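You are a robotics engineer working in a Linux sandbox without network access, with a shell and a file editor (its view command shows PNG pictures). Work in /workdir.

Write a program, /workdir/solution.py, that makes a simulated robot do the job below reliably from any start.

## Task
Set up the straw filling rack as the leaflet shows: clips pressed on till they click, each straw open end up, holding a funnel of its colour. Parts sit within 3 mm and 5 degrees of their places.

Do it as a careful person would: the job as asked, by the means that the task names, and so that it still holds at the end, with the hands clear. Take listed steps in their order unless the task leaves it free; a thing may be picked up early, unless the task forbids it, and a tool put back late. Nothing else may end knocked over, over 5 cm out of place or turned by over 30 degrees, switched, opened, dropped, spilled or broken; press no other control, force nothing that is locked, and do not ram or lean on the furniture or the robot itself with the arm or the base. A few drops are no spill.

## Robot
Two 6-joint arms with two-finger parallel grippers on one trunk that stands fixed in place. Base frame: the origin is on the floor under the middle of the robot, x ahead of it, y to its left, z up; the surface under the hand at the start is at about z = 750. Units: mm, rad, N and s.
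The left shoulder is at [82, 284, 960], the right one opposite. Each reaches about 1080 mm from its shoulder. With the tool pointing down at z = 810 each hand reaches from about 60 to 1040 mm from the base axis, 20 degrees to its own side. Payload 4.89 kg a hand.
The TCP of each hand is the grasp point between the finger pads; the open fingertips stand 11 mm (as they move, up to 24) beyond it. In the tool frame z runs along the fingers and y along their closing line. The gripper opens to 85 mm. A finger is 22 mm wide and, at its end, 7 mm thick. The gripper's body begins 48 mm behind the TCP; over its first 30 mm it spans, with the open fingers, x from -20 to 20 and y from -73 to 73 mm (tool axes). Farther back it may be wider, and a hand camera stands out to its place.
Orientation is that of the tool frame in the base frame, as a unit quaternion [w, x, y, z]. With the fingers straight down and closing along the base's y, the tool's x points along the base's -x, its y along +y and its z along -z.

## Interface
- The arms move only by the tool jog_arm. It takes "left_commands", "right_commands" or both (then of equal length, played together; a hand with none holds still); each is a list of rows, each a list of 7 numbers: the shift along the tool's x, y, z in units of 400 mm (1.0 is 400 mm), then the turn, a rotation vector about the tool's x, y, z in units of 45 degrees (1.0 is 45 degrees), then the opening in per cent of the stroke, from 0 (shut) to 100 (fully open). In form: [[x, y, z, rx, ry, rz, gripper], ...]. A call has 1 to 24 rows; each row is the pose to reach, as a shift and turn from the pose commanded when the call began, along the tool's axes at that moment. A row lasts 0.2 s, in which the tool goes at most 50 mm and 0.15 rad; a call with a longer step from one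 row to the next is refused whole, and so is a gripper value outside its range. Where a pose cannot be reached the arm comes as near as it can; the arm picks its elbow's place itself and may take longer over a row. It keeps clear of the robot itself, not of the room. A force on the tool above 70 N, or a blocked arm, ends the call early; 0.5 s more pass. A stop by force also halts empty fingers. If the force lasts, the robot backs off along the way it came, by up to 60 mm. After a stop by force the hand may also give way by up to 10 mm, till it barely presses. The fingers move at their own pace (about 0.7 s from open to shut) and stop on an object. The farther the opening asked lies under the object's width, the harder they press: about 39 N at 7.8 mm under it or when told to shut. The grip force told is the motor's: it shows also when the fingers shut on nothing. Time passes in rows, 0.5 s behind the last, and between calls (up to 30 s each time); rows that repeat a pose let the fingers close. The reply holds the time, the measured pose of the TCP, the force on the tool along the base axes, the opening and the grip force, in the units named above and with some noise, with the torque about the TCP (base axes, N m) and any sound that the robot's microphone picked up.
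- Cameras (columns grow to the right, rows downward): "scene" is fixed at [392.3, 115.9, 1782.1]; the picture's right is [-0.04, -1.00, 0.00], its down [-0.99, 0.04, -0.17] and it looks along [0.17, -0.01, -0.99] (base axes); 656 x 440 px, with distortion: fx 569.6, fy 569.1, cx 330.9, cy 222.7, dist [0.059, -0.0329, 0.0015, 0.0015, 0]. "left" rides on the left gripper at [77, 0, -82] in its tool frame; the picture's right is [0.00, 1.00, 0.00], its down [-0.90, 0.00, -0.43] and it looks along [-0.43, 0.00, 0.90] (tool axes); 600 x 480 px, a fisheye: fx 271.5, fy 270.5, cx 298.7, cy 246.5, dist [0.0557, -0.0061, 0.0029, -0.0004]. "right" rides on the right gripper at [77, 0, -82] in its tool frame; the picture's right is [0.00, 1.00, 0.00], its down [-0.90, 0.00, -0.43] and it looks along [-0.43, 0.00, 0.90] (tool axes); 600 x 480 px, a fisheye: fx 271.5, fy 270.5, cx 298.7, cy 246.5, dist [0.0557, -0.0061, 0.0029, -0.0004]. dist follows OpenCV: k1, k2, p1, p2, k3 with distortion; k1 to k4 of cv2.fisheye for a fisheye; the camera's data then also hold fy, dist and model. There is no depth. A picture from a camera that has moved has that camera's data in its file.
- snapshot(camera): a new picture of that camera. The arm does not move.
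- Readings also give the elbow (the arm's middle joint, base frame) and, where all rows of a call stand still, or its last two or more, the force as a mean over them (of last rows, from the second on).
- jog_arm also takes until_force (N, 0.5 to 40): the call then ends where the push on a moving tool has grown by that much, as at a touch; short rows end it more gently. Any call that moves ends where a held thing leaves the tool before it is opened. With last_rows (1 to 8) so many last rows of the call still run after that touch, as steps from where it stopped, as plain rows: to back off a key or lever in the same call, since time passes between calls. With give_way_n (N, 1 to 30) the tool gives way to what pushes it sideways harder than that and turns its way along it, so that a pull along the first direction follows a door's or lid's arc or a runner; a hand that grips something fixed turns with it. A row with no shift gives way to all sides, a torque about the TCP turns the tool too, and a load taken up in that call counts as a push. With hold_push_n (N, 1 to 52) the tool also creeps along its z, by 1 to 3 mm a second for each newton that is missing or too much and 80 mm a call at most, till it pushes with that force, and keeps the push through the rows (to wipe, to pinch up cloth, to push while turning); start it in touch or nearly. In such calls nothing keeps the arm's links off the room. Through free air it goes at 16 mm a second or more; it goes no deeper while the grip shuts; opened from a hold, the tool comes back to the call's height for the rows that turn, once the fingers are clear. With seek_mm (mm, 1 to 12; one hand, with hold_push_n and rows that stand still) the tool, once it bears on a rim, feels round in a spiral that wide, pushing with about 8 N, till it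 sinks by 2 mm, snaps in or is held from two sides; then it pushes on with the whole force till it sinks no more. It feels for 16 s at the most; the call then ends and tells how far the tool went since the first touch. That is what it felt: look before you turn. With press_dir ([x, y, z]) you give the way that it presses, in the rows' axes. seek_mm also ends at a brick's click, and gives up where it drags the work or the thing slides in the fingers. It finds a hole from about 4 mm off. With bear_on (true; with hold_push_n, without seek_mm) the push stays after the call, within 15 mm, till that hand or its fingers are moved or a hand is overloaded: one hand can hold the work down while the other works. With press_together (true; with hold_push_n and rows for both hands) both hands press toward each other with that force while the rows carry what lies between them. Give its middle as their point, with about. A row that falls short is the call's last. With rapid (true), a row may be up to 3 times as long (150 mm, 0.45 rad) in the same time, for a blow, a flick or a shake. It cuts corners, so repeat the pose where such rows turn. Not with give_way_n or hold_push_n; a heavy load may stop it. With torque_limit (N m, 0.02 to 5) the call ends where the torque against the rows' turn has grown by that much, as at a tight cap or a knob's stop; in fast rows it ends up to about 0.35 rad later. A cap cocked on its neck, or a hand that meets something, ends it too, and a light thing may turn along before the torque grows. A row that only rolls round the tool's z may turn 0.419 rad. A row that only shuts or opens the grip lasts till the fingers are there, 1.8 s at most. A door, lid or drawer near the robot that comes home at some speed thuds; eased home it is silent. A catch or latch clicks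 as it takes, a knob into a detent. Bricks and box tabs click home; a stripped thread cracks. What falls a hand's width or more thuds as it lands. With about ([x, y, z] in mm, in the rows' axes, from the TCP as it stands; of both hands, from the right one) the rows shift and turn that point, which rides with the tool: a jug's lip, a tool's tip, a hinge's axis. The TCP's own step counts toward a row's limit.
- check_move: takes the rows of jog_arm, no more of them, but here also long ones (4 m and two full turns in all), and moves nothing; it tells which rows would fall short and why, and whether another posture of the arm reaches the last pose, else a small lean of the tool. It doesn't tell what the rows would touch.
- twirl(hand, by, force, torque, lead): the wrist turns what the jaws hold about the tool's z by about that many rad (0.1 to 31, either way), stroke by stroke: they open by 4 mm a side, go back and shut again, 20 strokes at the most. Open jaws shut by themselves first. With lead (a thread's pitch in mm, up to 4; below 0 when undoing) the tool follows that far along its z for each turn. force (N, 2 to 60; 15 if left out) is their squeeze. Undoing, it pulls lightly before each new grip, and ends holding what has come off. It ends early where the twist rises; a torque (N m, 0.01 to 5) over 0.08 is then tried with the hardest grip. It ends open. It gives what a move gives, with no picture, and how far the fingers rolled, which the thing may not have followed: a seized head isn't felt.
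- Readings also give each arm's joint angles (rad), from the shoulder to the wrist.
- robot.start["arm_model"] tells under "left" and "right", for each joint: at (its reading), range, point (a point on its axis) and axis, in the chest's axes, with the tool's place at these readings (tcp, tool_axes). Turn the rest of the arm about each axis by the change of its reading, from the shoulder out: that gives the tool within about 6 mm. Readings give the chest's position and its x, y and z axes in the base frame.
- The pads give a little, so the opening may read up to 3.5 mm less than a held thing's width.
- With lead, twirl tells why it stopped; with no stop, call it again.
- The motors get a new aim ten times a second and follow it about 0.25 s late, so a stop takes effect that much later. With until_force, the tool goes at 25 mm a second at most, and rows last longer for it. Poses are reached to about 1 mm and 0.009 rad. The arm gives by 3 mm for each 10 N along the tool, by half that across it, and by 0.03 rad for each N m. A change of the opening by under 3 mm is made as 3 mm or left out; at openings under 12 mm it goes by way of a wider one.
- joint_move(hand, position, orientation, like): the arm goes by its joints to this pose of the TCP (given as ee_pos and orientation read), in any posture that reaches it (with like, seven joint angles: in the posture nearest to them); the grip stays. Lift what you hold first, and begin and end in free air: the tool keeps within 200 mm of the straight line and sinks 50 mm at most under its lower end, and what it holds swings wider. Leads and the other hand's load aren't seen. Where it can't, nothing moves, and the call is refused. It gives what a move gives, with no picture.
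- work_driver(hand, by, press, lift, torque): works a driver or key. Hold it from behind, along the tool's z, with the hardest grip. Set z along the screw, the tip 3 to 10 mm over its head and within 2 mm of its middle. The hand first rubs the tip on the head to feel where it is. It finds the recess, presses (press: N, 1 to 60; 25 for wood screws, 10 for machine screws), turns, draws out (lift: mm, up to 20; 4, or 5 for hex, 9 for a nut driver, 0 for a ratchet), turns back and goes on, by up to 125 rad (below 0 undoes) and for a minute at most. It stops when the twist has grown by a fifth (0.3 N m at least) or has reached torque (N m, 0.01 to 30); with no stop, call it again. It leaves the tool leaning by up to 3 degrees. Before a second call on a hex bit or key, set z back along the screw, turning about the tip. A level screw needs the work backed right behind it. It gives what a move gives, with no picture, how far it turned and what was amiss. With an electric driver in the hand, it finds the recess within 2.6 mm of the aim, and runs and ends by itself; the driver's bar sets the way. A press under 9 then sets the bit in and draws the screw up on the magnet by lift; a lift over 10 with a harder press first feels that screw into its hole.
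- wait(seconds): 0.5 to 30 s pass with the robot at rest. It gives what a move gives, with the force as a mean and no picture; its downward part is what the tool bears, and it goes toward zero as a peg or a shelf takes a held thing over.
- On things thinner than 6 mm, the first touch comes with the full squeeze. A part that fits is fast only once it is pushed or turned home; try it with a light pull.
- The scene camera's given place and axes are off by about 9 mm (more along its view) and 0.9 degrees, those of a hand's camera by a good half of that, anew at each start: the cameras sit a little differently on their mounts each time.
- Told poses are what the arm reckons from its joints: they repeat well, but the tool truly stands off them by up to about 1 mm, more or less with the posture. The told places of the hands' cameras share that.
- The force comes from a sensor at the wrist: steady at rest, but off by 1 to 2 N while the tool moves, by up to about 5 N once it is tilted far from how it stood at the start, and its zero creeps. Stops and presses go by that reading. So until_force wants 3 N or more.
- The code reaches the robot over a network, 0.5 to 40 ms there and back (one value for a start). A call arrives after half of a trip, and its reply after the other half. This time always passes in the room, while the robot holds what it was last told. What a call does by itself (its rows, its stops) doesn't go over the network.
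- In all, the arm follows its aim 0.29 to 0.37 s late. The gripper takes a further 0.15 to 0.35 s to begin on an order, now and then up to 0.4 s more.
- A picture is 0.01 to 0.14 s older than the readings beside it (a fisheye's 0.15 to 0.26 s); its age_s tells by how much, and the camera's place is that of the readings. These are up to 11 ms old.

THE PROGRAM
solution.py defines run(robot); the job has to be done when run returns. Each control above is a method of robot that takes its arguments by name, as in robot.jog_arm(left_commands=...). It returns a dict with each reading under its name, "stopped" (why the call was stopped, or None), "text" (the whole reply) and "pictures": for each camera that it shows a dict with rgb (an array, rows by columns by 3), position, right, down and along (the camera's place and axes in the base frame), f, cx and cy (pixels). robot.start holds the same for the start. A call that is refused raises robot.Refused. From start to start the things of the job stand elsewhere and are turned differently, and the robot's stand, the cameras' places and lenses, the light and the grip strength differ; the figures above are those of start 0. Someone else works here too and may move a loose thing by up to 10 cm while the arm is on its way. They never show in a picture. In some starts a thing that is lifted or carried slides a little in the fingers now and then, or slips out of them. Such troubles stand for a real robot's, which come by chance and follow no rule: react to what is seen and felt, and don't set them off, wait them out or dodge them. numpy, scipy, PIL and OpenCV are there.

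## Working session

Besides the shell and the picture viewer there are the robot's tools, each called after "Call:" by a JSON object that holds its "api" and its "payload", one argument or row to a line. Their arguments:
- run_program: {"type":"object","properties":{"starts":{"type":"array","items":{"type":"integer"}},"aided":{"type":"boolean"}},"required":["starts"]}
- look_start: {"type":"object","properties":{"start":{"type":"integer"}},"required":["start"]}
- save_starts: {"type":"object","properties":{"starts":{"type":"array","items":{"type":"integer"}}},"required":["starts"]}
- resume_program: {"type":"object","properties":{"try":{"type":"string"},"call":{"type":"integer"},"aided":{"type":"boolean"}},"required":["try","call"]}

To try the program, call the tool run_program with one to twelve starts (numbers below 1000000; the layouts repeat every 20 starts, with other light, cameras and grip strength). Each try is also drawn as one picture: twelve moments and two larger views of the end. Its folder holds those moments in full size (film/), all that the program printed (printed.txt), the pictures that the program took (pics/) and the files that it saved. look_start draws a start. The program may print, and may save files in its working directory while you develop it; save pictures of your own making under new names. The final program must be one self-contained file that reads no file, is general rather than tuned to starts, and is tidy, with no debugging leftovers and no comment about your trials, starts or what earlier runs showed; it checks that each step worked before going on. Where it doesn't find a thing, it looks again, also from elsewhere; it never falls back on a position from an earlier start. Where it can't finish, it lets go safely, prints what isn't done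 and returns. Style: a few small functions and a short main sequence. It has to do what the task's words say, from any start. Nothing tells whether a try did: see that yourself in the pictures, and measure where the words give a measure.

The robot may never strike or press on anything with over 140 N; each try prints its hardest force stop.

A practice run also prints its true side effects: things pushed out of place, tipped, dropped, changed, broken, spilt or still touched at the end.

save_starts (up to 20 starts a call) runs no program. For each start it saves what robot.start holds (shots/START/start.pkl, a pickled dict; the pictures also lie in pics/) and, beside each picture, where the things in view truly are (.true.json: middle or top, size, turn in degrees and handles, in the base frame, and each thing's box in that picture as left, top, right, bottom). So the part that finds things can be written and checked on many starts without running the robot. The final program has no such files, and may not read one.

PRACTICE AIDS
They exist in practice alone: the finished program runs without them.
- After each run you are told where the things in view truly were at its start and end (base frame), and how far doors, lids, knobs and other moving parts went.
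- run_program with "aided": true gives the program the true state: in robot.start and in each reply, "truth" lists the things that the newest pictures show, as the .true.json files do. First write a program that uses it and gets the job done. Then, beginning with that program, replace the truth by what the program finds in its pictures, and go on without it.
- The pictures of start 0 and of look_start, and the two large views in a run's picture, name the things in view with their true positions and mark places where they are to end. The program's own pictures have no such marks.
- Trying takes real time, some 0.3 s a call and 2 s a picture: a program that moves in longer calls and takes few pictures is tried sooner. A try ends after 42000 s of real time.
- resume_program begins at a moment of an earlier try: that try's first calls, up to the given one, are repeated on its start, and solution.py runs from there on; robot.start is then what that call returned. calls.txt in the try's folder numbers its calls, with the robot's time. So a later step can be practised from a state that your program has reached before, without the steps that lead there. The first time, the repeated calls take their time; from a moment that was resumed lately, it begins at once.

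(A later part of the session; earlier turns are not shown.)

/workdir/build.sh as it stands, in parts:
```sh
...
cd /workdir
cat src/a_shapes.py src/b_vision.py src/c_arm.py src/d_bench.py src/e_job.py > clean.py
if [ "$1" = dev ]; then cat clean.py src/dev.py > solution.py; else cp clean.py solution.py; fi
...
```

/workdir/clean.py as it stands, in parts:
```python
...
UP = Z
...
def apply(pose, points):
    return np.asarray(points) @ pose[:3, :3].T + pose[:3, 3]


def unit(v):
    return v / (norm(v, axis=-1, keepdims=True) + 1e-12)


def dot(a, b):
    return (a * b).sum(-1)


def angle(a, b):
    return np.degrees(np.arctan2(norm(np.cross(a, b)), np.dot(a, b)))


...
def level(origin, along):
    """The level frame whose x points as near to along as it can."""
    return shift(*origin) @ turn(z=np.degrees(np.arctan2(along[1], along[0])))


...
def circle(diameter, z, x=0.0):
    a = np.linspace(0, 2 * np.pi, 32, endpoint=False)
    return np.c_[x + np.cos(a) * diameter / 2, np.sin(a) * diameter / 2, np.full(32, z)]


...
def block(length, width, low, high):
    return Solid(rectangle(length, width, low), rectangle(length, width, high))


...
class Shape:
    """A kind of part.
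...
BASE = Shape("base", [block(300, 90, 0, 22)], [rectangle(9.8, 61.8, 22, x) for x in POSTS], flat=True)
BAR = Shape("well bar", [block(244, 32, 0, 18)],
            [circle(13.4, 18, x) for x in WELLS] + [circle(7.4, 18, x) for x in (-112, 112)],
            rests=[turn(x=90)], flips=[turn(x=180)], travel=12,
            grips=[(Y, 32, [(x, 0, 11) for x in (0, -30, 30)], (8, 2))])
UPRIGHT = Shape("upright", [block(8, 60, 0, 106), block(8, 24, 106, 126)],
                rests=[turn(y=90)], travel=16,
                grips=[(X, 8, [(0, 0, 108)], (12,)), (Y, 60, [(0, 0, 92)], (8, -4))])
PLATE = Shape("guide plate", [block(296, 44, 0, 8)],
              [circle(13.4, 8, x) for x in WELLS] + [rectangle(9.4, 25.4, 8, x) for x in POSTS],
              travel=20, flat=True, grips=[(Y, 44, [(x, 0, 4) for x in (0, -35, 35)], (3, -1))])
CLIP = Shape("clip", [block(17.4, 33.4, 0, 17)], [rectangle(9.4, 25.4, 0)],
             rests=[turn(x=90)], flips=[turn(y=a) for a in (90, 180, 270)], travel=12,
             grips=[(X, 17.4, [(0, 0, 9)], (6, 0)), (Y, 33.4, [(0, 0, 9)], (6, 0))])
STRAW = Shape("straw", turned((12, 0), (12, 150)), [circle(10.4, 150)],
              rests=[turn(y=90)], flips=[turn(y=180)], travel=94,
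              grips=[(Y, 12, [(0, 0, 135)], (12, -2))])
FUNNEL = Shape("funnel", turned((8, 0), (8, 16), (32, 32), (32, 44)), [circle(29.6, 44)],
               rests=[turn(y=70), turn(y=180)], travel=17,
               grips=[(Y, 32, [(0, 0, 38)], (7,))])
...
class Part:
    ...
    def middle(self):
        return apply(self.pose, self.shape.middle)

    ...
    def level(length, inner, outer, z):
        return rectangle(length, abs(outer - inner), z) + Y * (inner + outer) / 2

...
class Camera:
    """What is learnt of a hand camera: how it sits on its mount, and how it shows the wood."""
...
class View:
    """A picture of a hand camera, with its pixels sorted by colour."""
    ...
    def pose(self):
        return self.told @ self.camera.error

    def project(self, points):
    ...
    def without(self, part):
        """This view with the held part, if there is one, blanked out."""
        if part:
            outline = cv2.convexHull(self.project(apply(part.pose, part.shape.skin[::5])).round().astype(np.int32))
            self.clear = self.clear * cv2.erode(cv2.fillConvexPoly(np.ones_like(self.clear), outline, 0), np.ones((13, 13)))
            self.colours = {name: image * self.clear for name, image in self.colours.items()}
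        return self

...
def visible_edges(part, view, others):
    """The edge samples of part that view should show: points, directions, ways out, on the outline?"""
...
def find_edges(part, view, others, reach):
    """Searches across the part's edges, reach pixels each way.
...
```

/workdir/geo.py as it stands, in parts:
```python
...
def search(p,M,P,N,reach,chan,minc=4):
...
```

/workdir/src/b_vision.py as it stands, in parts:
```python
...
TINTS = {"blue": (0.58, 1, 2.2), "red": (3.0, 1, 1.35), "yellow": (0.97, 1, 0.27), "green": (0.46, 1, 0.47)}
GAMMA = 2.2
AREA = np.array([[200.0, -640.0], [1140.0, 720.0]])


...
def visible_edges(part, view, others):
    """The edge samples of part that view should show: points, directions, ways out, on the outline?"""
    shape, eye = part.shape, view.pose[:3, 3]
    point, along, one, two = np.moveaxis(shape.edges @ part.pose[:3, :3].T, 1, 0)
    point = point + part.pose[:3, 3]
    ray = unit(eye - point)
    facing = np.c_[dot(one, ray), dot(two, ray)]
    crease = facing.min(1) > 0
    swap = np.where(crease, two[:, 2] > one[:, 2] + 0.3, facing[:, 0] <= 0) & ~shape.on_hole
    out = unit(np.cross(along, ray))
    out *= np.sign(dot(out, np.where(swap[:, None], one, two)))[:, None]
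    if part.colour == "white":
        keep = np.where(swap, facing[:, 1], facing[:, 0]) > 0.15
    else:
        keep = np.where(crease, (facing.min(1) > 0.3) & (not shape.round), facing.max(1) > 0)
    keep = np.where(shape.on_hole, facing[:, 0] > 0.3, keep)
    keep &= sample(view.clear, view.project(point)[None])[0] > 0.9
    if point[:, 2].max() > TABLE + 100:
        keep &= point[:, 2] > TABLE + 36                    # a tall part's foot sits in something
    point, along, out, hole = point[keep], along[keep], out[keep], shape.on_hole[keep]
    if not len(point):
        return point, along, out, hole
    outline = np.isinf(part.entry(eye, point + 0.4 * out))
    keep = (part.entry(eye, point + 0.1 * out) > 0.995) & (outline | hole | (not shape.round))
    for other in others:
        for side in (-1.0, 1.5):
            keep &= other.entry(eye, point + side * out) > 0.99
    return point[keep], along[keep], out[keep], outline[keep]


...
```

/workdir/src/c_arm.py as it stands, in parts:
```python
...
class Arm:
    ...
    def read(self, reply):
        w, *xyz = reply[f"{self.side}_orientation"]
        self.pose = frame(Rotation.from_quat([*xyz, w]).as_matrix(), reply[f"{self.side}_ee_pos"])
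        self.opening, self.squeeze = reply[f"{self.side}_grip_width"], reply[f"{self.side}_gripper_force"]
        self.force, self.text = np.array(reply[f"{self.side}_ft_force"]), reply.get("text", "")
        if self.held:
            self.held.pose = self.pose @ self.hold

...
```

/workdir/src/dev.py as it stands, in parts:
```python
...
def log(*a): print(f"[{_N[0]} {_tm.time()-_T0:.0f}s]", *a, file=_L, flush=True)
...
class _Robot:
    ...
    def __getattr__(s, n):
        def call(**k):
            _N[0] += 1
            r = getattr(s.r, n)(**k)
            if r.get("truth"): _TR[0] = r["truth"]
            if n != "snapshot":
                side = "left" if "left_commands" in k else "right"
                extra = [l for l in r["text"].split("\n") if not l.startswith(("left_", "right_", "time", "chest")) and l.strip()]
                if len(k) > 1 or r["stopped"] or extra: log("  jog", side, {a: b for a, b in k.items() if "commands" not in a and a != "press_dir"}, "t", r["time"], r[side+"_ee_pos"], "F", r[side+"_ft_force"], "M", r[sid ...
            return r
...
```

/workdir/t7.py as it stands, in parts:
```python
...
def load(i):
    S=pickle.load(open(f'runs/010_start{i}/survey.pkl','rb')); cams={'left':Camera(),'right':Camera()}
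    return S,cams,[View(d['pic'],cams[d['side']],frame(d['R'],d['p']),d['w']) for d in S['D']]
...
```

Call:
{"api": "run_program", "payload": {
  "starts": [0],
  "aided": true
}}

```text
start 0: the program ran to its end; ended at 522 s after 279 calls; force stops 0; side effects: fr clip1 is still touched; picture: runs/012_start0/film.png
truly, at the start (base frame, mm): filling rack base middle [550.0, 127.0, 767.0], turned -88.0 degrees; well bar middle [644.0, 106.0, 773.0], turned -87.0 degrees; guide plate middle [735.0, 97.0, 768.0], turned -83.0 degrees; white upright middle [697.0, 368.0, 820.0], turned -127.0 degrees; white upright middle [667.0, 328.0, 820.0], turned -127.0 degrees; red straw middle [539.0, 357.0, 832.0], turned -90.0 degrees; red funnel middle [425.0, 122.0, 772.0], turned -91.0 degrees; red straw middle [494.0, 397.0, 832.0], turned -90.0 degrees; red funnel middle [668.0, -103.0, 772.0], turned -171.0 degrees; yellow straw middle [495.0, 317.0, 832.0], turned -90.0 degrees; yellow funnel middle [831.0, -201.0, 772.0], turned -17.0 degrees; yellow straw middle [538.0, 397.0, 832.0], turned -90.0 degrees; yellow funnel middle [739.0, -105.0, 772.0], turned -55.0 degrees; green straw middle [495.0, 357.0, 832.0], turned -90.0 degrees; green funnel middle [711.0, -170.0, 772.0], turned 50.0 degrees; green straw middle [539.0, 317.0, 832.0], turned -90.0 degrees
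truly, at the end (base frame, mm): filling rack base middle [550.0, 127.0, 767.0], turned -88.0 degrees; well bar middle [550.0, 127.0, 781.0], turned -88.0 degrees; guide plate middle [550.0, 126.0, 866.0], turned -88.0 degrees; white upright middle [553.0, -6.0, 819.0], turned 92.0 degrees; white upright middle [546.0, 258.0, 819.0], turned 92.0 degrees; red straw middle [539.0, 357.0, 832.0], turned -90.0 degrees; red funnel middle [425.0, 122.0, 772.0], turned -91.0 degrees; red straw middle [494.0, 397.0, 832.0], turned -90.0 degrees; red funnel middle [668.0, -103.0, 772.0], turned -171.0 degrees; yellow straw middle [495.0, 317.0, 832.0], turned -90.0 degrees; yellow funnel middle [831.0, -201.0, 772.0], turned -17.0 degrees; yellow straw middle [538.0, 397.0, 832.0], turned -90.0 degrees; yellow funnel middle [739.0, -105.0, 772.0], turned -55.0 degrees; green straw middle [495.0, 357.0, 832.0], turned -90.0 degrees; green funnel middle [711.0, -170.0, 772.0], turned 50.0 degrees; green straw middle [539.0, 317.0, 832.0], turned -90.0 degrees
Traceback (most recent call last):
  File "solution.py", line 1107, in run
    try: _run(_Robot(robot))
         ~~~~^^^^^^^^^^^^^^^
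  File "solution.py", line 1048, in run
    mount(bench, step)
    ~~~~~^^^^^^^^^^^^^
  File "solution.py", line 1033, in mount
    press_home(arm)
    ~~~~~~~~~~^^^^^
  File "solution.py", line 1006, in press_home
    raise Mishap("the clip did not click")
<run_path>.Mishap: the clip did not click
```

```bash
cd /workdir && grep -v STOCK runs/012_start0/log.txt | sed 's/stopped in row/STOP/; s/the force on the tool changed by as much.*//; s/white //; s/  */ /g' | cut -c1-260 | head -90
```

```text
[1 1s] jog right {} t 1.6 [597.9, -224.7, 1068.8] F [0.1, 0.2, 0.1] M [-0.03, 0.02, 0.0] w 85.2 0.1 right joints allow a turn about the tool's z of: [2.793, -3.142]
[2 3s] jog left {} t 4.9 [360.3, 430.0, 1159.7] F [0.4, -0.8, -0.1] M [0.11, 0.06, 0.0] w 85.2 0.1 left joints allow a turn about the tool's z of: [2.443, -3.491]
[3 4s] jog right {} t 7.7 [459.7, -60.2, 1049.8] F [0.4, 0.1, -0.4] M [-0.02, 0.06, -0.01] w 85.2 0.0 right joints allow a turn about the tool's z of: [2.443, -3.491]
[5 7s] jog right {} t 11.2 [790.0, -59.7, 1060.0] F [0.2, 0.6, -0.1] M [-0.09, 0.03, -0.02] w 85.2 0.0 right joints allow a turn about the tool's z of: [2.618, -3.316]
[7 9s] jog right {} t 14.9 [820.2, -299.7, 1060.3] F [0.0, 0.2, -0.2] M [-0.04, 0.01, 0.0] w 85.2 0.1 right joints allow a turn about the tool's z of: [4.189, -1.745]
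[9 12s] jog right {} t 19.4 [779.8, -329.4, 1060.6] F [0.3, -0.1, -0.5] M [0.01, 0.05, -0.01] w 85.2 0.1 right joints allow a turn about the tool's z of: [2.443, -3.491]
[11 14s] jog right {} t 22.1 [620.4, -369.6, 1050.1] F [0.2, 0.4, 0.3] M [-0.07, 0.04, -0.01] w 85.2 0.1 right joints allow a turn about the tool's z of: [3.142, -2.793]
[13 17s] jog right {} t 26.0 [600.1, -219.6, 1050.1] F [0.4, -0.4, 0.2] M [0.07, 0.04, -0.02] w 85.2 0.1 right joints allow a turn about the tool's z of: [1.396, -4.538]
[15 20s] jog right {} t 30.7 [459.9, -299.4, 1039.8] F [0.4, 0.8, 0.0] M [-0.11, 0.05, -0.01] w 85.2 0.1 right joints allow a turn about the tool's z of: [3.84, -2.094]
[16 21s] jog right {} t 31.9 [460.0, -299.3, 1039.7] F [0.2, 0.6, 0.3] M [-0.08, 0.02, 0.0] w 85.2 0.1 right joints allow a turn about the tool's z of: [3.84, -2.094]
[18 22s] jog left {} t 33.6 [360.3, 430.0, 1159.7] F [-0.4, 0.0, -0.3] M [0.0, -0.06, -0.01] w 85.2 0.1 left joints allow a turn about the tool's z of: [2.443, -3.491]
[19 24s] jog right {} t 36.9 [359.8, -429.1, 1159.8] F [0.4, 0.2, -0.1] M [-0.02, 0.05, 0.0] w 85.2 0.1 right joints allow a turn about the tool's z of: [3.491, -2.443]
[20 26s] jog left {} t 40.5 [459.5, 60.2, 1050.1] F [-0.4, -0.5, -0.3] M [0.07, -0.05, -0.02] w 85.2 0.0 left joints allow a turn about the tool's z of: [3.491, -2.443]
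[22 28s] jog left {} t 44.0 [790.0, 60.4, 1060.1] F [-0.6, -0.9, -0.3] M [0.11, -0.09, 0.0] w 85.2 0.1 left joints allow a turn about the tool's z of: [3.316, -2.618]
[24 31s] jog left {} t 47.7 [820.4, 299.8, 1060.1] F [-0.3, -0.9, -0.1] M [0.11, -0.06, 0.0] w 85.2 0.0 left joints allow a turn about the tool's z of: [1.745, -4.189]
[26 33s] jog left {} t 52.2 [780.2, 330.2, 1059.9] F [-0.2, -0.8, -0.1] M [0.1, -0.02, -0.01] w 85.2 0.1 left joints allow a turn about the tool's z of: [3.491, -2.443]
[28 36s] jog left {} t 54.9 [620.0, 369.9, 1050.1] F [0.1, -0.4, 0.2] M [0.06, 0.02, 0.01] w 85.2 0.1 left joints allow a turn about the tool's z of: [2.793, -3.142]
[30 38s] jog left {} t 58.8 [600.2, 220.3, 1049.8] F [-0.3, 0.6, 0.0] M [-0.09, -0.03, 0.0] w 85.2 0.1 left joints allow a turn about the tool's z of: [4.538, -1.396]
[32 41s] jog left {} t 63.5 [460.1, 299.8, 1039.8] F [-0.1, -1.0, -0.1] M [0.15, -0.03, 0.0] w 85.2 0.1 left joints allow a turn about the tool's z of: [2.094, -3.84]
[33 42s] jog left {} t 64.8 [460.1, 299.7, 1039.7] F [-0.2, -0.6, -0.1] M [0.09, -0.04, 0.01] w 85.2 0.1 left joints allow a turn about the tool's z of: [2.094, -3.84]
[35 51s] jog left {} t 73.7 [551.1, 128.4, 976.3] F [-0.5, 0.2, 0.1] M [-0.06, -0.08, -0.03] w 85.2 0.1 left joints allow a turn about the tool's z of: [1.047, -4.887]
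[37 55s] jog left {} t 78.5 [464.6, 212.0, 986.6] F [0.2, -0.8, -0.7] M [0.11, 0.0, 0.04] w 85.2 0.0 left joints allow a turn about the tool's z of: [2.269, -3.665]
[38 55s] jog left {} t 79.3 [464.7, 212.0, 986.6] F [0.3, -0.7, -0.8] M [0.09, 0.01, 0.03] w 85.2 0.1 left joints allow a turn about the tool's z of: [2.269, -3.665]
[40 58s] jog left {} t 84.1 [582.4, 146.1, 962.6] F [0.0, -0.4, 0.1] M [0.04, 0.01, -0.02] w 85.2 0.1 left joints allow a turn about the tool's z of: [3.665, -2.443]
[41 59s] jog left {} t 85.1 [582.3, 146.1, 962.7] F [0.2, -0.4, 0.1] M [0.06, 0.05, -0.03] w 85.2 0.2 left joints allow a turn about the tool's z of: [3.665, -2.443]
[43 62s] jog left {} t 89.9 [560.1, 67.0, 968.0] F [-0.4, 0.2, -0.4] M [-0.04, -0.04, -0.01] w 85.2 0.0 left joints allow a turn about the tool's z of: [5.061, -0.873]
[45 65s] jog left {} t 94.4 [359.8, 429.8, 1159.7] F [0.1, -0.5, -0.4] M [0.09, 0.01, 0.0] w 85.2 0.0 left joints allow a turn about the tool's z of: [2.443, -3.491]
[46 67s] jog right {} t 99.1 [532.0, 69.9, 994.4] F [0.5, -0.4, 0.0] M [0.07, 0.04, -0.01] w 85.2 0.1 right joints allow a turn about the tool's z of: [4.363, -1.571]
[47 68s] jog right {} t 100.9 [551.0, 125.2, 975.8] F [0.3, 0.5, -0.1] M [-0.06, 0.03, -0.03] w 85.2 0.1 right joints allow a turn about the tool's z of: [4.538, -1.396]
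[49 72s] jog right {} t 105.7 [464.5, 41.4, 986.0] F [0.0, 0.2, -0.3] M [-0.03, 0.0, 0.0] w 85.2 0.1 right joints allow a turn about the tool's z of: [3.142, -2.793]
[50 72s] jog right {} t 106.5 [464.5, 41.3, 985.9] F [-0.2, 0.6, -0.2] M [-0.09, -0.02, -0.01] w 85.2 0.2 right joints allow a turn about the tool's z of: [3.142, -2.793]
[52 75s] jog right {} t 111.3 [582.3, 107.6, 962.9] F [-0.6, -0.4, -1.1] M [0.08, -0.06, -0.03] w 85.2 0.0 right joints allow a turn about the tool's z of: [2.094, -4.014]
[53 76s] jog right {} t 112.3 [582.2, 107.6, 962.9] F [-1.0, 0.0, -0.7] M [0.04, -0.12, -0.02] w 85.2 0.0 right joints allow a turn about the tool's z of: [2.094, -4.014]
[55 79s] jog right {} t 117.1 [560.1, 186.5, 967.1] F [0.6, 0.0, 0.2] M [-0.01, 0.06, -0.01] w 85.2 0.0 right joints allow a turn about the tool's z of: [0.524, -5.411]
[56 80s] fit#0 calibrate [7, 8, 9, 10, 11, 12, 13, 14, 15, 16, 17] 0.99 base [549.08 127.15 760.61] yaw -88.29 tilt 0.09 d [-0.66 0.26 -0.39 0.06 0.07 -0.82]
[56 80s] fit#1 calibrate [0, 1, 2, 3, 4, 5, 6, 18, 19, 20, 21] 0.98 base [549.71 127.1 761.68] yaw -88.33 tilt 0.07 d [ 0.62 -0.05 1.07 -0.02 -0.02 -0.04]
[56 86s] fit#2 track_base [20, 16, 18, 21, 14, 17, 19] 0.98 base [549.5 127.08 761.52] yaw -88.31 tilt 0.07 d [-0.21 -0.02 -0.16 0. 0. 0.02]
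[56 132s] PLAN left blue well bar [643.34 106.6 773.47] yaw 93.18 tilt 0.76 cost 2.37 w 32 grip [ 0. 0. 32.52] lean 0
[57 147s] jog right {} t 151.7 [359.5, -430.0, 1160.2] F [-0.1, 0.6, -0.4] M [-0.09, -0.02, -0.01] w 85.2 0.1 right joints allow a turn about the tool's z of: [3.491, -2.443]
[58 148s] jog right {} t 152.8 [359.6, -430.1, 1160.3] F [-0.1, 0.7, -0.2] M [-0.11, -0.03, 0.0] w 85.2 0.1 right joints allow a turn about the tool's z of: [3.491, -2.443]
[59 150s] jog left {} t 157.2 [588.3, 83.5, 866.1] F [0.1, 0.3, 0.0] M [-0.07, 0.02, 0.0] w 85.2 0.1 left joints allow a turn about the tool's z of: [1.745, -4.189]
[61 153s] jog left {} t 159.9 [698.0, 89.4, 867.9] F [-0.1, 0.0, -0.1] M [-0.02, -0.01, 0.0] w 85.2 0.0 left joints allow a turn about the tool's z of: [1.745, -4.189]
[62 154s] fit#3 pick [22, 23] 0.85 blue well bar [643.39 106.73 772.53] yaw -86.79 tilt 0.63 d [ 0.05 0.13 -0.94 -0.28 0.15 0.03]
[63 155s] jog left {} t 162.3 [698.0, 89.4, 867.9] F [0.0, -0.4, -0.2] M [0.03, 0.0, 0.01] w 44.4 0.1 left joints allow a turn about the tool's z of: [1.745, -4.189]
[64 156s] jog left {} t 164.6 [642.6, 106.8, 841.1] F [0.7, -0.4, 0.0] M [0.09, 0.09, 0.02] w 44.4 0.0 left joints allow a turn about the tool's z of: [1.745, -4.189]
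[65 157s] fit#4 pick [22, 23, 24] 0.86 blue well bar [643.45 106.72 772.74] yaw -86.78 tilt 0.14 d [ 0.06 -0.01 0.2 0.02 0.57 0. ]
[65 157s] fit#5 pick [24] 0.89 blue well bar [643.5 106.71 772.97] yaw -86.77 tilt 0.08 d [ 0.06 -0.01 0.23 0.08 -0.03 0.01]
[66 157s] jog left {} t 166.0 [643.4, 106.8, 824.0] F [0.4, -0.2, -0.2] M [0.01, 0.05, 0.0] w 44.4 0.1 left joints allow a turn about the tool's z of: [1.745, -4.189]
[67 159s] jog left {'until_force': 4.0} t 169.3 [643.1, 106.6, 796.3] F [0.0, -0.1, 0.6] M [0.01, 0.0, 0.01] w 44.4 0.0 left joints allow a turn about the tool's z of: [1.745, -4.189]
[68 161s] jog left {} t 171.5 [643.0, 106.6, 796.3] F [-0.5, 0.3, 1.2] M [0.1, 0.01, 0.03] w 31.9 37.3 left joints allow a turn about the tool's z of: [1.745, -4.189]
[69 163s] jog left {} t 173.7 [643.0, 106.8, 836.1] F [-0.1, -0.2, -1.6] M [0.03, -0.01, 0.01] w 31.9 37.9 left joints allow a turn about the tool's z of: [1.745, -4.189]
[70 164s] fit#6 measure_hold [25] 0.85 blue well bar [643.41 106.6 812.05] yaw -86.78 tilt 0.78 d [-0.37 0.23 0.49 -0.52 0.35 -0.14]
[71 168s] jog left {} t 178.3 [491.9, 231.9, 962.9] F [0.4, -1.0, -1.4] M [0.13, 0.06, 0.0] w 31.9 38.5 left joints allow a turn about the tool's z of: [1.571, -4.363]
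[73 172s] jog left {} t 181.7 [601.8, 235.0, 881.9] F [0.8, -0.6, -1.3] M [0.1, 0.11, 0.0] w 31.9 37.8 left joints allow a turn about the tool's z of: [1.571, -4.363]
[75 176s] jog left {} t 185.5 [499.5, -17.9, 902.8] F [-0.4, 0.1, -0.9] M [-0.02, -0.05, -0.01] w 31.9 38.1 left joints allow a turn about the tool's z of: [1.92, -4.014]
[77 180s] jog left {} t 188.3 [609.4, -15.2, 882.2] F [0.4, -0.6, -1.3] M [0.09, 0.05, -0.01] w 31.9 37.8 left joints allow a turn about the tool's z of: [1.92, -4.014]
[78 181s] fit#7 track_base [26, 27, 28, 29] 1.00 base [549.43 127.3 761.11] yaw -88.30 tilt 0.00 d [-0.06 0.21 -0.41 0. 0. 0.01]
[79 184s] jog left {} t 191.5 [549.6, 127.6, 829.3] F [-0.4, -0.4, -0.2] M [0.05, -0.07, 0.0] w 31.9 38.3 left joints allow a turn about the tool's z of: [1.745, -4.189]
[80 184s] fit#8 measure_hold [30] 0.82 blue well bar [549.53 127.38 805.03] yaw -88.17 tilt 0.42 d [ 0.09 -0.23 0.22 -0.39 0.09 -0.07]
[81 185s] jog left {} t 192.8 [549.9, 127.6, 825.2] F [-0.2, -0.3, -0.6] M [0.04, -0.02, 0.01] w 31.9 38.0 left joints allow a turn about the tool's z of: [1.745, -4.189]
[82 187s] jog left {} t 194.4 [549.8, 127.7, 820.0] F [0.2, -0.9, -0.5] M [0.13, 0.02, 0.01] w 31.9 38.9 left joints allow a turn about the tool's z of: [1.745, -4.189]
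[83 188s] jog left {} t 196.1 [549.9, 127.7, 820.0] F [0.1, 0.1, -1.1] M [-0.02, 0.02, 0.0] w 31.9 38.1 left joints allow a turn about the tool's z of: [1.745, -4.189]
[84 189s] jog left {} t 197.7 [549.6, 127.6, 820.5] F [-0.1, -0.6, -0.4] M [0.08, 0.0, -0.01] w 31.9 38.0 left joints allow a turn about the tool's z of: [1.745, -4.189]
[85 193s] jog left {'until_force': 4.0} t 202.1 [550.1, 127.6, 804.9] F [0.3, -0.1, 1.0] M [0.1, 0.02, 0.04] w 31.9 37.9 left joints allow a turn about the tool's z of: [1.745, -4.189] / STOP 19 (left hand): 
[85 193s] SLIDE left -0.48
[86 195s] jog left {} t 204.1 [550.1, 127.7, 805.0] F [0.2, 0.1, 0.4] M [-0.01, 0.03, 0.0] w 43.9 0.0 left joints allow a turn about the tool's z of: [1.745, -4.189]
[87 196s] jog left {} t 205.9 [550.2, 128.5, 845.2] F [0.4, -0.2, -0.6] M [0.03, 0.04, -0.02] w 43.9 0.0 left joints allow a turn about the tool's z of: [1.745, -4.189]
[88 198s] jog left {} t 208.6 [492.3, 232.1, 872.2] F [0.0, -0.7, -0.4] M [0.11, 0.0, 0.0] w 43.9 0.1 left joints allow a turn about the tool's z of: [1.571, -4.363]
[90 200s] jog left {} t 211.2 [602.1, 235.2, 870.5] F [-0.6, -0.8, -0.4] M [0.1, -0.09, 0.0] w 43.9 0.0 left joints allow a turn about the tool's z of: [1.571, -4.363]
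[92 203s] jog left {} t 214.9 [499.9, -18.0, 873.1] F [0.0, -0.4, -0.2] M [0.08, 0.01, 0.0] w 43.9 0.1 left joints allow a turn about the tool's z of: [1.92, -4.014]
[94 205s] jog left {} t 217.5 [609.7, -14.9, 871.4] F [0.0, -0.1, 0.1] M [0.0, 0.02, 0.01] w 43.9 0.0 left joints allow a turn about the tool's z of: [1.92, -4.014]
[95 206s] fit#9 track_base [31, 32, 33, 34] 0.98 base [549.46 127.13 761.34] yaw -88.29 tilt 0.00 d [ 0.03 -0.17 0.22 0. 0. 0.01]
[95 206s] fit#10 mount [31, 32, 33, 34] 0.79 blue well bar [549.34 127.23 781.01] yaw -88.46 tilt 0.79 d [-0.49 -0.07 0.15 -0.3 -0.95 -0.13]
[95 206s] PLACED blue well bar 0 [0.37 0.79] [-0.11 0. -0.33]
[95 207s] PLAN left upright [667.4 328.29 820.63] yaw -126.58 tilt 0.46 cost 0.94 w 60 grip [ 0. 0. 102.97] lean 0
[96 210s] jog left {} t 223.2 [722.2, 311.2, 933.1] F [-0.3, -1.3, -0.4] M [0.18, -0.04, -0.01] w 43.9 0.0 left joints allow a turn about the tool's z of: [3.84, -2.094]
[97 210s] jog left {} t 224.7 [722.3, 311.4, 933.0] F [-0.1, -1.2, -0.2] M [0.18, -0.02, 0.01] w 43.9 0.1 left joints allow a turn about the tool's z of: [3.84, -2.094]
[99 212s] jog left {} t 227.3 [633.9, 376.9, 931.9] F [-0.3, 0.0, 0.4] M [0.0, -0.04, 0.0] w 43.9 0.1 left joints allow a turn about the tool's z of: [3.84, -2.269]
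[100 213s] fit#11 pick [35, 36] 0.80 upright [666.82 328.5 819.65] yaw 53.29 tilt 0.43 d [-0.58 0.21 -0.98 -0.04 0. -0.13]
[101 215s] jog left {} t 229.6 [633.8, 376.9, 932.0] F [-0.3, 0.0, 0.2] M [0.0, -0.02, 0.0] w 72.0 0.0 left joints allow a turn about the tool's z of: [3.84, -2.269]
[102 216s] jog left {} t 231.9 [666.3, 328.1, 904.5] F [0.0, -0.4, -0.1] M [0.06, 0.02, -0.01] w 72.0 0.1 left joints allow a turn about the tool's z of: [3.84, -2.094]
[103 216s] fit#12 pick [35, 36, 37] 0.82 upright [666.92 328.53 819.53] yaw 53.23 tilt 0.43 d [ 0.09 0.03 -0.11 0.05 0.04 -0.06]
[103 216s] fit#13 pick [37] 0.99 upright [667.13 328.76 819.22] yaw 53.19 tilt 0.48 d [ 0.21 0.23 -0.31 0.07 0. -0.05]
[104 217s] jog left {} t 233.3 [666.2, 328.2, 887.3] F [0.3, -0.7, 0.4] M [0.12, 0.05, 0.0] w 72.0 0.0 left joints allow a turn about the tool's z of: [3.84, -2.094]
[105 219s] jog left {'until_force': 4.0} t 236.5 [666.1, 328.0, 859.7] F [0.3, -0.4, 0.6] M [0.07, 0.04, 0.01] w 72.0 0.0 left joints allow a turn about the tool's z of: [3.84, -2.094]
[106 220s] jog left {} t 238.5 [666.1, 328.0, 860.0] F [0.2, -0.8, 0.7] M [0.12, 0.05, 0.01] w 60.0 30.6 left joints allow a turn about the tool's z of: [3.84, -2.094]
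[107 222s] jog left {} t 240.8 [666.0, 328.1, 900.0] F [0.0, 0.0, -0.7] M [0.0, 0.01, -0.01] w 60.0 31.1 left joints allow a turn about the tool's z of: [3.84, -2.094]
[108 223s] fit#14 measure_hold [38] 0.78 upright [666.75 329.49 859.26] yaw 53.21 tilt 0.12 d [-0.89 0.32 0.26 -0.45 0.55 0.13]
[109 227s] jog left {} t 245.7 [511.0, 249.3, 1018.8] F [0.4, -0.1, -0.5] M [0.0, 0.07, 0.0] w 60.0 30.7 left joints allow a turn about the tool's z of: [1.745, -4.189]
[110 229s] jog left {} t 247.7 [492.1, 239.1, 941.5] F [0.3, -0.2, -0.2] M [0.03, 0.04, -0.01] w 60.0 31.2 left joints allow a turn about the tool's z of: [1.571, -4.363]
```

```bash
cd /workdir && sed -i 's/("left_", "right_", "time", "chest")/("left", "right", "time", "chest")/' src/dev.py && cat > lg.py <<'E'
import sys,re,glob
d=sorted(glob.glob(f'runs/{int(sys.argv[1].split("_")[0]):03d}_start{sys.argv[1].split("_")[1] if "_" in sys.argv[1] else "*"}'))
a,b=(list(map(int,sys.argv[2].split('-')))+[10**9])[:2] if len(sys.argv)>2 else (0,10**9)
pat=sys.argv[3] if len(sys.argv)>3 else '.'
for dd in d:
  if len(d)>1: print('==',dd)
  for l in open(dd+'/log.txt'):
    m=re.match(r'\[(\d+) \d+s\]',l)
    if not m or not a<=int(m[1])<=b or not re.search(pat,l): continue
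    l=re.sub(r'(left|right) joints allow.*?\]( / )?','',l.strip())
    if re.search(r'jog \w+ \{\} .* w [\d.]+ [\d.]+ *$',l): continue
    l=re.sub(r'stopped in row (\d+) \(\w+ hand\): the force on the tool changed by as much as was asked.*?(/|$)',r'TOUCH\1 ',l)
    l=re.sub(r' M \[.*?\]','',l); l=re.sub(r' t [\d.]+','',l); l=re.sub(r' \d+s\]',']',l,1)
    l=l.replace("'until_force': ",'u').replace('white ','').replace('measure_','').replace(', ',',').replace('jog left','L').replace('jog right','R')
    print(re.sub(r' +',' ',l).replace('[ ','[')[:330])
E
cat > dv.py <<'E'
import pickle,sys,glob
exec(''.join(open(f'/workdir/src/{n}.py').read() for n in ('a_shapes','b_vision','c_arm','d_bench','e_job')))
np.set_printoptions(precision=2,suppress=True,linewidth=170)
SH={s.name:s for s in (BASE,BAR,PLATE,UPRIGHT,CLIP,STRAW,FUNNEL)}
class Run:
    def __init__(s,name):
        n,_,st=name.partition('_'); s.dir=glob.glob(f'/workdir/runs/{int(n):03d}_start{st or "*"}')[0]
        s.D=pickle.load(open(s.dir+'/dev.pkl','rb')); s.cams={}; s.F=s.D['F']; s.V=s.D['V']
        for k,(e,w) in s.D['cams'].items(): c=s.cams[k]=Camera(); c.error,c.wood=e,w
    def view(s,i,blank=False):
        d=s.V[i]; v=View({**d['pic'],'rgb':cv2.imdecode(d['pic']['rgb'],1)},s.cams[d['side']],d['tool'],d['w'])
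        return v.without(Part(SH[d['held'][0]],*d['held'][1:])) if blank and d['held'] else v
    def fit(s,j):
        f=s.F[j]; return Part(SH[f['shape']],f['colour'],f['pose']),[s.view(i,'hold' not in f['who']) for i in f['views']],[Part(SH[n],c,T) for n,c,T in f['others']],f
def desc(p): return f"{p.colour} {p.shape.name} {p.middle.round(2)} yaw {np.degrees(np.arctan2(p.pose[1,0],p.pose[0,0])):.2f} tilt {angle(p.pose[:3,2],UP):.2f}"
def draw(view,parts,others=(),s=3,crop=True,pad=20,marks=True):
    im=cv2.resize(view.lens['rgb'][...,::-1],None,fx=s,fy=s,interpolation=cv2.INTER_CUBIC); U=[]
    cs,_=cv2.findContours(cv2.resize(view.clear,None,fx=s,fy=s).round().astype(np.uint8),cv2.RETR_LIST,1)
    if marks: cv2.drawContours(im,cs,-1,(255,255,0),1)
    for p in parts:
        o=[x for x in others if x is not p]
        u=view.project(visible_edges(p,view,o)[0]); U.append(view.project(apply(p.pose,p.shape.skin[::9])))
        for col,uu in (((255,0,255),u),((0,255,0),find_edges(p,view,o,1.5)[2])) if marks else ():
            for a in uu: cv2.circle(im,tuple(((a+.5)*s-.5).round().astype(int).tolist()),1,col,-1)
    if crop:
        U=np.concatenate(U); a=(np.clip(U.min(0)-pad,0,[560,440])*s).astype(int); b=(np.clip(U.max(0)+pad,40,600)*s).astype(int); im=im[a[1]:b[1],a[0]:b[0]]
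    return np.ascontiguousarray(im[::-1,::-1])
def sheet(ims,name='/workdir/v/a.png',W=1600):
    rows=[[]]
    for i in ims:
        if rows[-1] and sum(j.shape[1]+3 for j in rows[-1])+i.shape[1]>W: rows.append([])
        rows[-1].append(i)
    rows=[np.hstack([np.pad(i,((0,3+max(j.shape[0] for j in r)-i.shape[0]),(0,3),(0,0))) for i in r]) for r in rows]
    w=max(r.shape[1] for r in rows); cv2.imwrite(name,np.vstack([np.pad(r,((0,0),(0,w-r.shape[1]),(0,0))) for r in rows]))
if __name__=='__main__':
    R=Run(sys.argv[1]); sc=float(sys.argv[2]); ims=[]
    for a in sys.argv[3:]:
        if a[0]=='v': ims.append(draw(R.view(int(a[1:])),[],s=sc,crop=False,marks=False)); continue
        p,vs,o,f=R.fit(int(a.strip('r'))); ims+=[draw(v,[p],o,s=sc,marks='r' not in a) for v in vs]
    sheet(ims)
E
python3 lg.py 12 108 | grep -v 'pick\|track_base'
```

```text
[108] fit#14 hold [38] 0.78 upright [666.75 329.49 859.26] yaw 53.21 tilt 0.12 d [-0.89 0.32 0.26 -0.45 0.55 0.13]
[115] fit#16 hold [41] 0.76 upright [544.91 259.9 846.25] yaw -87.99 tilt 0.20 d [0.24 -0.09 0.51 0.2 0.18 -0.2 ]
[121] L {u4.0} [545.0,260.5,858.9] F [0.5,-1.1,1.3] w 60.0 30.6 
[122] L {u4.0} [545.0,260.4,858.9] F [0.1,-1.2,1.1] w 60.0 30.7 TOUCH2 
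[122] SLIDE left -1.46
[128] fit#18 mount [42,43] 0.78 upright [545.27 259.13 818.81] yaw -88.16 tilt 0.16 d [0.19 0.21 0.8 0.19 -0.03 0. ]
[128] PLACED upright -132.0 [0.72 0.21] [0.06 -0.22 -0.66]
[128] PLAN left upright [697.34 368.36 819.64] yaw 53.60 tilt 0.70 cost 1.01 w 60 grip [0. 0. 102.97] lean 0
[138] L {u4.0} [696.8,367.7,859.0] F [0.3,-0.2,0.1] w 72.0 0.0 
[141] fit#22 hold [47] 0.80 upright [697.09 368.97 859.86] yaw 53.28 tilt 0.15 d [-0.8 0.25 0.06 -0.08 0.5 0.21]
[148] fit#24 hold [50] 0.67 upright [553.52 -4.47 846.34] yaw -89.04 tilt 0.17 d [0.45 0.2 0.42 0.31 0.11 0.61]
[152] L {u4.0} [553.0,-4.0,858.4] F [0.6,-0.8,2.9] w 60.0 30.4 
[153] L {u4.0} [553.2,-4.0,858.3] F [0.4,-0.2,5.5] w 60.0 31.1 
[153] SLIDE left -1.21
[159] fit#26 mount [51,52] 0.81 upright [553.3 -4.76 819.18] yaw -88.08 tilt 0.06 d [-0.38 -0.1 0.56 -0. -0.14 0.25]
[159] PLACED upright 132.0 [0.73 0.28] [0.34 0.15 -0.65]
[159] PLAN left guide plate [735.06 96.83 768.2 ] yaw 97.05 tilt 0.54 cost 3.04 w 44 grip [0. 0. 23.06] lean 0
[168] L {u4.0} [734.8,96.6,786.8] F [0.1,-0.5,0.8] w 55.9 0.2 
[171] fit#30 hold [56] 0.88 guide plate [735.14 97.07 806.26] yaw -82.94 tilt 1.73 d [-0.06 0.25 0.68 -0.34 0.11 -0. ]
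[179] fit#32 seat [57,58,59,60] 0.75 upright [545.13 259.07 818.84] yaw -88.34 tilt 0.16 d [-0.02 -0.13 0.03 0. -0.1 -0.22]
[179] fit#33 seat [57,58,59,60] 0.79 upright [553.26 -4.92 818.54] yaw -88.03 tilt 0.07 d [-0.08 -0.14 -0.29 0.07 0.07 -0.03]
[181] fit#34 hold [61] 0.79 guide plate [549.03 126.63 898.16] yaw -88.36 tilt 0.29 d [-0.16 -0.17 -0.02 0.19 0.13 -0.02]
[191] L {u4.0} [548.9,127.2,888.3] F [0.0,-0.8,-0.5] w 43.9 37.9 
[192] L {u4.0} [549.1,127.3,885.6] F [0.1,-0.3,1.6] w 43.9 38.3 TOUCH6 
[192] SLIDE left -0.91
[202] fit#36 seat [62,63,64,65] 0.80 upright [545.22 259.1 818.41] yaw -87.93 tilt 0.18 d [0. 0.07 -0.02 -0.01 0.16 0.43]
[202] fit#37 seat [62,63,64,65] 0.65 upright [551.61 -6.58 818.24] yaw -88.16 tilt 2.26 d [-1.68 -1.62 0.11 -1.55 1.69 -0.14]
[202] fit#38 mount [62,63,64,65] 0.84 guide plate [549.44 127.19 865.68] yaw -88.22 tilt 0.15 d [0.11 0.03 0.53 -0.26 0.53 -0.02]
[202] PLACED guide plate 0 [0.48 0.15] [0.27 0.09 -0.38]
[202] PLAN left blue clip [392.34 -27.34 760.18] yaw -5.31 tilt 3.10 cost 2.38 w 17.4 grip [0. 0. 33.41] lean 0
[211] L {u4.0} [393.3,-27.3,784.2] F [0.5,0.3,1.0] w 29.2 0.1 
[214] fit#42 hold [69] 0.82 blue clip [395.69 -24.06 801.09] yaw -6.02 tilt 5.43 d [1.3 -0. -1.85 -0.6 4.41 0.46]
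[219] fit#44 seat [70,71] 0.83 upright [545. 259.13 818.33] yaw -88.03 tilt 0.23 d [-0.02 0.08 0.38 -0.11 0.11 -0.14]
[221] fit#45 hold [72] 0.90 blue clip [545.03 258.71 902.04] yaw 91.11 tilt 1.28 d [0.55 -0.04 -0.37 -0.8 -1.4 0.34]
[225] L {u4.0} [546.6,259.3,915.9] F [-0.3,-0.9,0.9] w 18.4 27.5 TOUCH4 
[225] SLIDE left 15.27
[227] fit#46 hold [73] 0.93 blue clip [545.81 259.94 897.49] yaw 91.32 tilt 1.06 d [-0.23 -0.03 -0.1 -0.77 0.08 0.26]
[239] L {u4.0} [546.3,259.7,916.2] F [0.0,-0.9,-0.2] w 18.4 27.6 TOUCH3 
[239] SLIDE left 15.68
[241] fit#47 hold [74] 1.00 blue clip [544.68 258.59 897.86] yaw 91.94 tilt 0.38 d [0.27 -0.27 -0.27 -0.39 0.28 -0.29]
[248] L {u4.0} [547.9,259.9,916.1] F [0.3,-0.5,0.8] w 18.4 27.6 TOUCH4 
[248] SLIDE left 15.86
[250] fit#48 hold [75] 1.00 blue clip [545.21 259.14 897.98] yaw 91.80 tilt 0.51 d [-0.26 0.21 0. -0.42 0.47 0.03]
[255] L {u4.0} [545.4,260.2,915.3] F [-0.4,-0.4,0.3] w 18.4 27.4 TOUCH4 
[255] SLIDE left 15.06
[257] fit#49 hold [76] 0.97 blue clip [544.38 259.74 897.98] yaw 91.93 tilt 0.18 d [0.01 0.06 0.1 -0.18 0.01 -0.24]
[260] L {u4.0} [546.4,258.9,916.1] F [0.2,-0.3,0.3] w 18.4 27.6 TOUCH4 
[260] SLIDE left 15.77
[262] fit#50 hold [77] 1.00 blue clip [545.24 257.78 897.86] yaw 92.05 tilt 0.08 d [-0.2 -0.08 0.25 -0.19 0.06 -0.22]
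[267] L {u4.0} [546.7,261.1,916.1] F [-0.7,-0.4,0.7] w 18.4 27.6 TOUCH4 
[267] SLIDE left 15.54
[269] fit#51 hold [78] 0.96 blue clip [545.58 259.84 897.78] yaw 92.22 tilt 0.11 d [-0.14 -0.26 -0.31 -0.07 -0.09 -0.39]
[276] L {u4.0} [545.0,260.2,905.9] F [-0.1,-0.3,1.2] w 18.4 27.2 TOUCH11 
[276] SLIDE left 5.68
[277] L {'hold_push_n': 20} [545.1,259.5,905.3] F [-1.9,0.0,19.0] w 18.4 27.7 
[278] L {'hold_push_n': 35} [545.2,259.5,903.7] F [-4.1,0.0,34.9] w 18.4 27.6 heard: snap
[279] L {'hold_push_n': 52} [545.2,258.8,902.6] F [-7.4,-1.2,51.7] w 18.4 28.3 
[279] MISHAP the clip did not click
[279] Traceback (most recent call last):
[279] END/workdir/lg.py:13: DeprecationWarning: 'count' is passed as positional argument
  l=re.sub(r' M \[.*?\]','',l); l=re.sub(r' t [\d.]+','',l); l=re.sub(r' \d+s\]',']',l,1)
```

```bash
cd /workdir && sed -i "s/']',l,1)/']',l,count=1)/" lg.py && python3 dv.py 12 3 40 42 45 45r 44 && python3 lg.py 12 200-214 'pick'
```

```text
[206] fit#39 pick [66,67] 0.52 blue clip [391.12 -28.15 759.71] yaw -4.95 tilt 10.19 d [-1.22 -0.81 -0.47 -8.31 10. 0.64]
[209] fit#40 pick [66,67,68] 0.59 blue clip [391.33 -27.69 759.73] yaw -5.23 tilt 6.22 d [0.2 0.46 0.03 5.35 -1.17 -0.85]
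[209] fit#41 pick [68] 0.63 blue clip [391.47 -27.74 759.77] yaw -5.22 tilt 6.20 d [0.14 -0.05 0.04 0.08 0.01 0. ]
```

View /workdir/v/a.png

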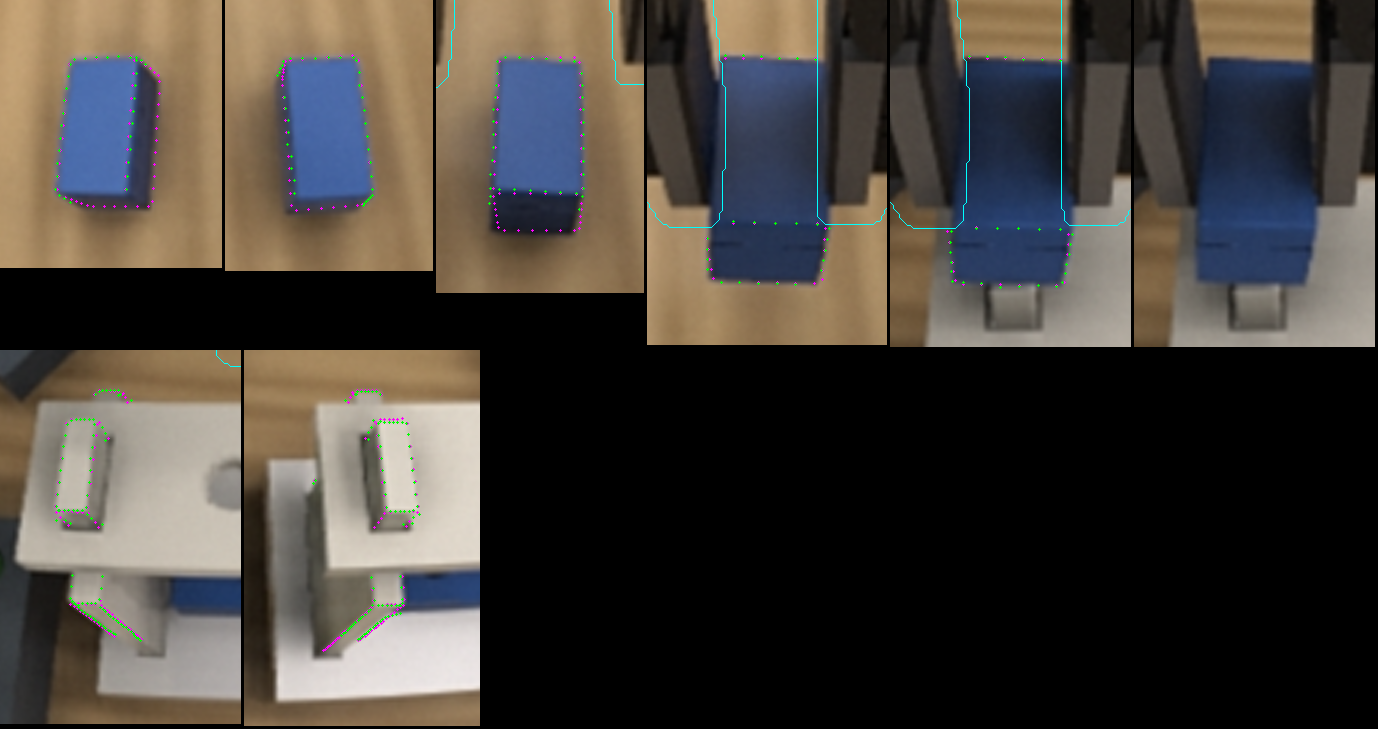

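```bash
cd /workdir && cat > dims.py <<'E'
from dv import *
def score(part,views,slack,others=(),**k):
    fit(part,views,slack,others,reaches=(3,2,1.5),**k); c=0;n=0
    for v in views:
        pt,nn,f,N=find_edges(part,v,others,2); e=dot(f-v.project(pt),nn) if len(pt) else np.zeros(0)
        c+=(1/(1+(e/.4)**2)).sum(); n+=N
    return c/n
def tune(make,x0,cases,steps=(.6,.3,.15)):
    x=np.array(x0,float)
    def f(x):
        sh=make(*x); return np.mean([score(Part(sh,col,T),vs,sl,o) for col,T,vs,sl,o in cases])
    best=f(x)
    for s in steps:
        for rep in range(3):
            ch=False
            for i in range(len(x)):
                for d in (s,-s):
                    y=x.copy(); y[i]+=d; v=f(y)
                    if v>best: best,x,ch=v,y,True; break
            if not ch: break
        print(x,round(best,3))
    return x
if __name__=='__main__':
    R=Run('12'); p,vs,o,f=R.fit(40); T=level([*p.middle[:2],750.2],p.pose[:3,0])
    h,hv,_,_=R.fit(49)
    cases=[('blue',T,vs,(2,2,.2,.01,.01,2),[]),('blue',level(h.pose[:3,3],h.pose[:3,0]),hv,(2,2,2,.3,.3,2),[])]
    tune(lambda a,b,c:Shape('clip',[block(a,b,0,c)]),[18.4,34.4,17],cases)
    cases=[]
    for j in (12,18,26,20):
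        p,vs,o,f=R.fit(j); cases.append(('white',p.pose,vs,(1,1,1,.3,.3,1),[q for q in o if q.shape is UPRIGHT]))
    tune(lambda a,b,c,d,e:Shape('u',[block(a,b,0,106),block(c,d,106,106+e)]),[8,60,8,24,20],cases,(.3,.15))
E
python3 dims.py
```

```text
[17.8 33.8 17. ] 0.649
[17.8 33.8 17.3] 0.673
[17.8 33.8 17.3] 0.673
[ 7.4 59.4  7.4 23.4 19.7] 0.618
[ 7.4  59.4   7.4  23.55 19.85] 0.619
```

```bash
cd /workdir && python3 - <<'E'
s=open('src/b_vision.py').read()
s=s.replace('''    if part.colour == "white":
        keep = np.where(swap''','''    if not shape.round:
        point += BEVEL * ~shape.on_hole[:, None] * (np.where(crease[:, None], unit(one + two), out) - one - two)
    if part.colour == "white":
        keep = np.where(swap''')
s=s.replace("GAMMA = 2.2\n","GAMMA = 2.2\nBEVEL = 0.8\n")
open('src/b_vision.py','w').write(s)
E
cat > t13.py <<'E'
import dv
from dims import *
R=Run('12'); p,vs,o,f=R.fit(40); T=level([*p.middle[:2],750.2],p.pose[:3,0])
h,hv,_,_=R.fit(49)
C=Shape('clip',[block(18.4,34.4,0,18)])
cases=[(C,'blue',T,vs,(2,2,.2,.01,.01,2),[]),(C,'blue',level(h.pose[:3,3],h.pose[:3,0]),hv,(2,2,2,.3,.3,2),[])]
for j in (12,18,26,20,16,4,6,9,28,30,44):
    p,vs,o,f=R.fit(j); cases.append((p.shape,p.colour,level(p.pose[:3,3],p.pose[:3,0]) if j!=30 else p.pose,vs,(1,1,1,.1,.1,1),[q for q in o if q.shape in(UPRIGHT,BAR,PLATE)]))
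print([c[0].name[:5] for c in cases])
for r in (0,.4,.8,1.2,1.6):
    dv.BEVEL=r; print(r,np.array([score(Part(s,c,T),vs,sl,o) for s,c,T,vs,sl,o in cases]))
E
python3 t13.py
```

```text
['clip', 'clip', 'uprig', 'uprig', 'uprig', 'uprig', 'uprig', 'well ', 'well ', 'base', 'guide', 'guide', 'uprig']
0 [0.35 0.66 0.49 0.42 0.39 0.52 0.6  0.49 0.57 0.78 0.65 0.55 0.47]
0.4 [0.4  0.69 0.54 0.52 0.52 0.57 0.58 0.49 0.53 0.77 0.64 0.49 0.53]
0.8 [0.48 0.71 0.56 0.61 0.63 0.58 0.44 0.47 0.6  0.7  0.64 0.55 0.57]
1.2 [0.5  0.81 0.53 0.64 0.65 0.53 0.41 0.43 0.54 0.61 0.65 0.55 0.69]
1.6 [0.42 0.91 0.61 0.57 0.64 0.59 0.57 0.41 0.54 0.52 0.63 0.55 0.66]
```

```bash
cd /workdir && cat > t13.py <<'E'
from dv import *
R=Run('12')
def crop(i,x0,y0,x1,y1,s): return cv2.resize(np.ascontiguousarray(R.view(i).lens['rgb'][::-1,::-1,::-1][y0:y1,x0:x1]),None,fx=s,fy=s,interpolation=cv2.INTER_CUBIC)
ims=[crop(41,190,70,410,240,3.5)]
p,vs,o,f=R.fit(16); ims.append(draw(vs[0],[p],s=3.5))
for j in (34,8):
    p,vs,o,f=R.fit(j); ims.append(draw(vs[0],[p],s=1.8,pad=35)); ims.append(draw(vs[0],[p],s=1.8,marks=False,pad=35))
sheet(ims)
E
python3 t13.py
```

```text
(no output)
```

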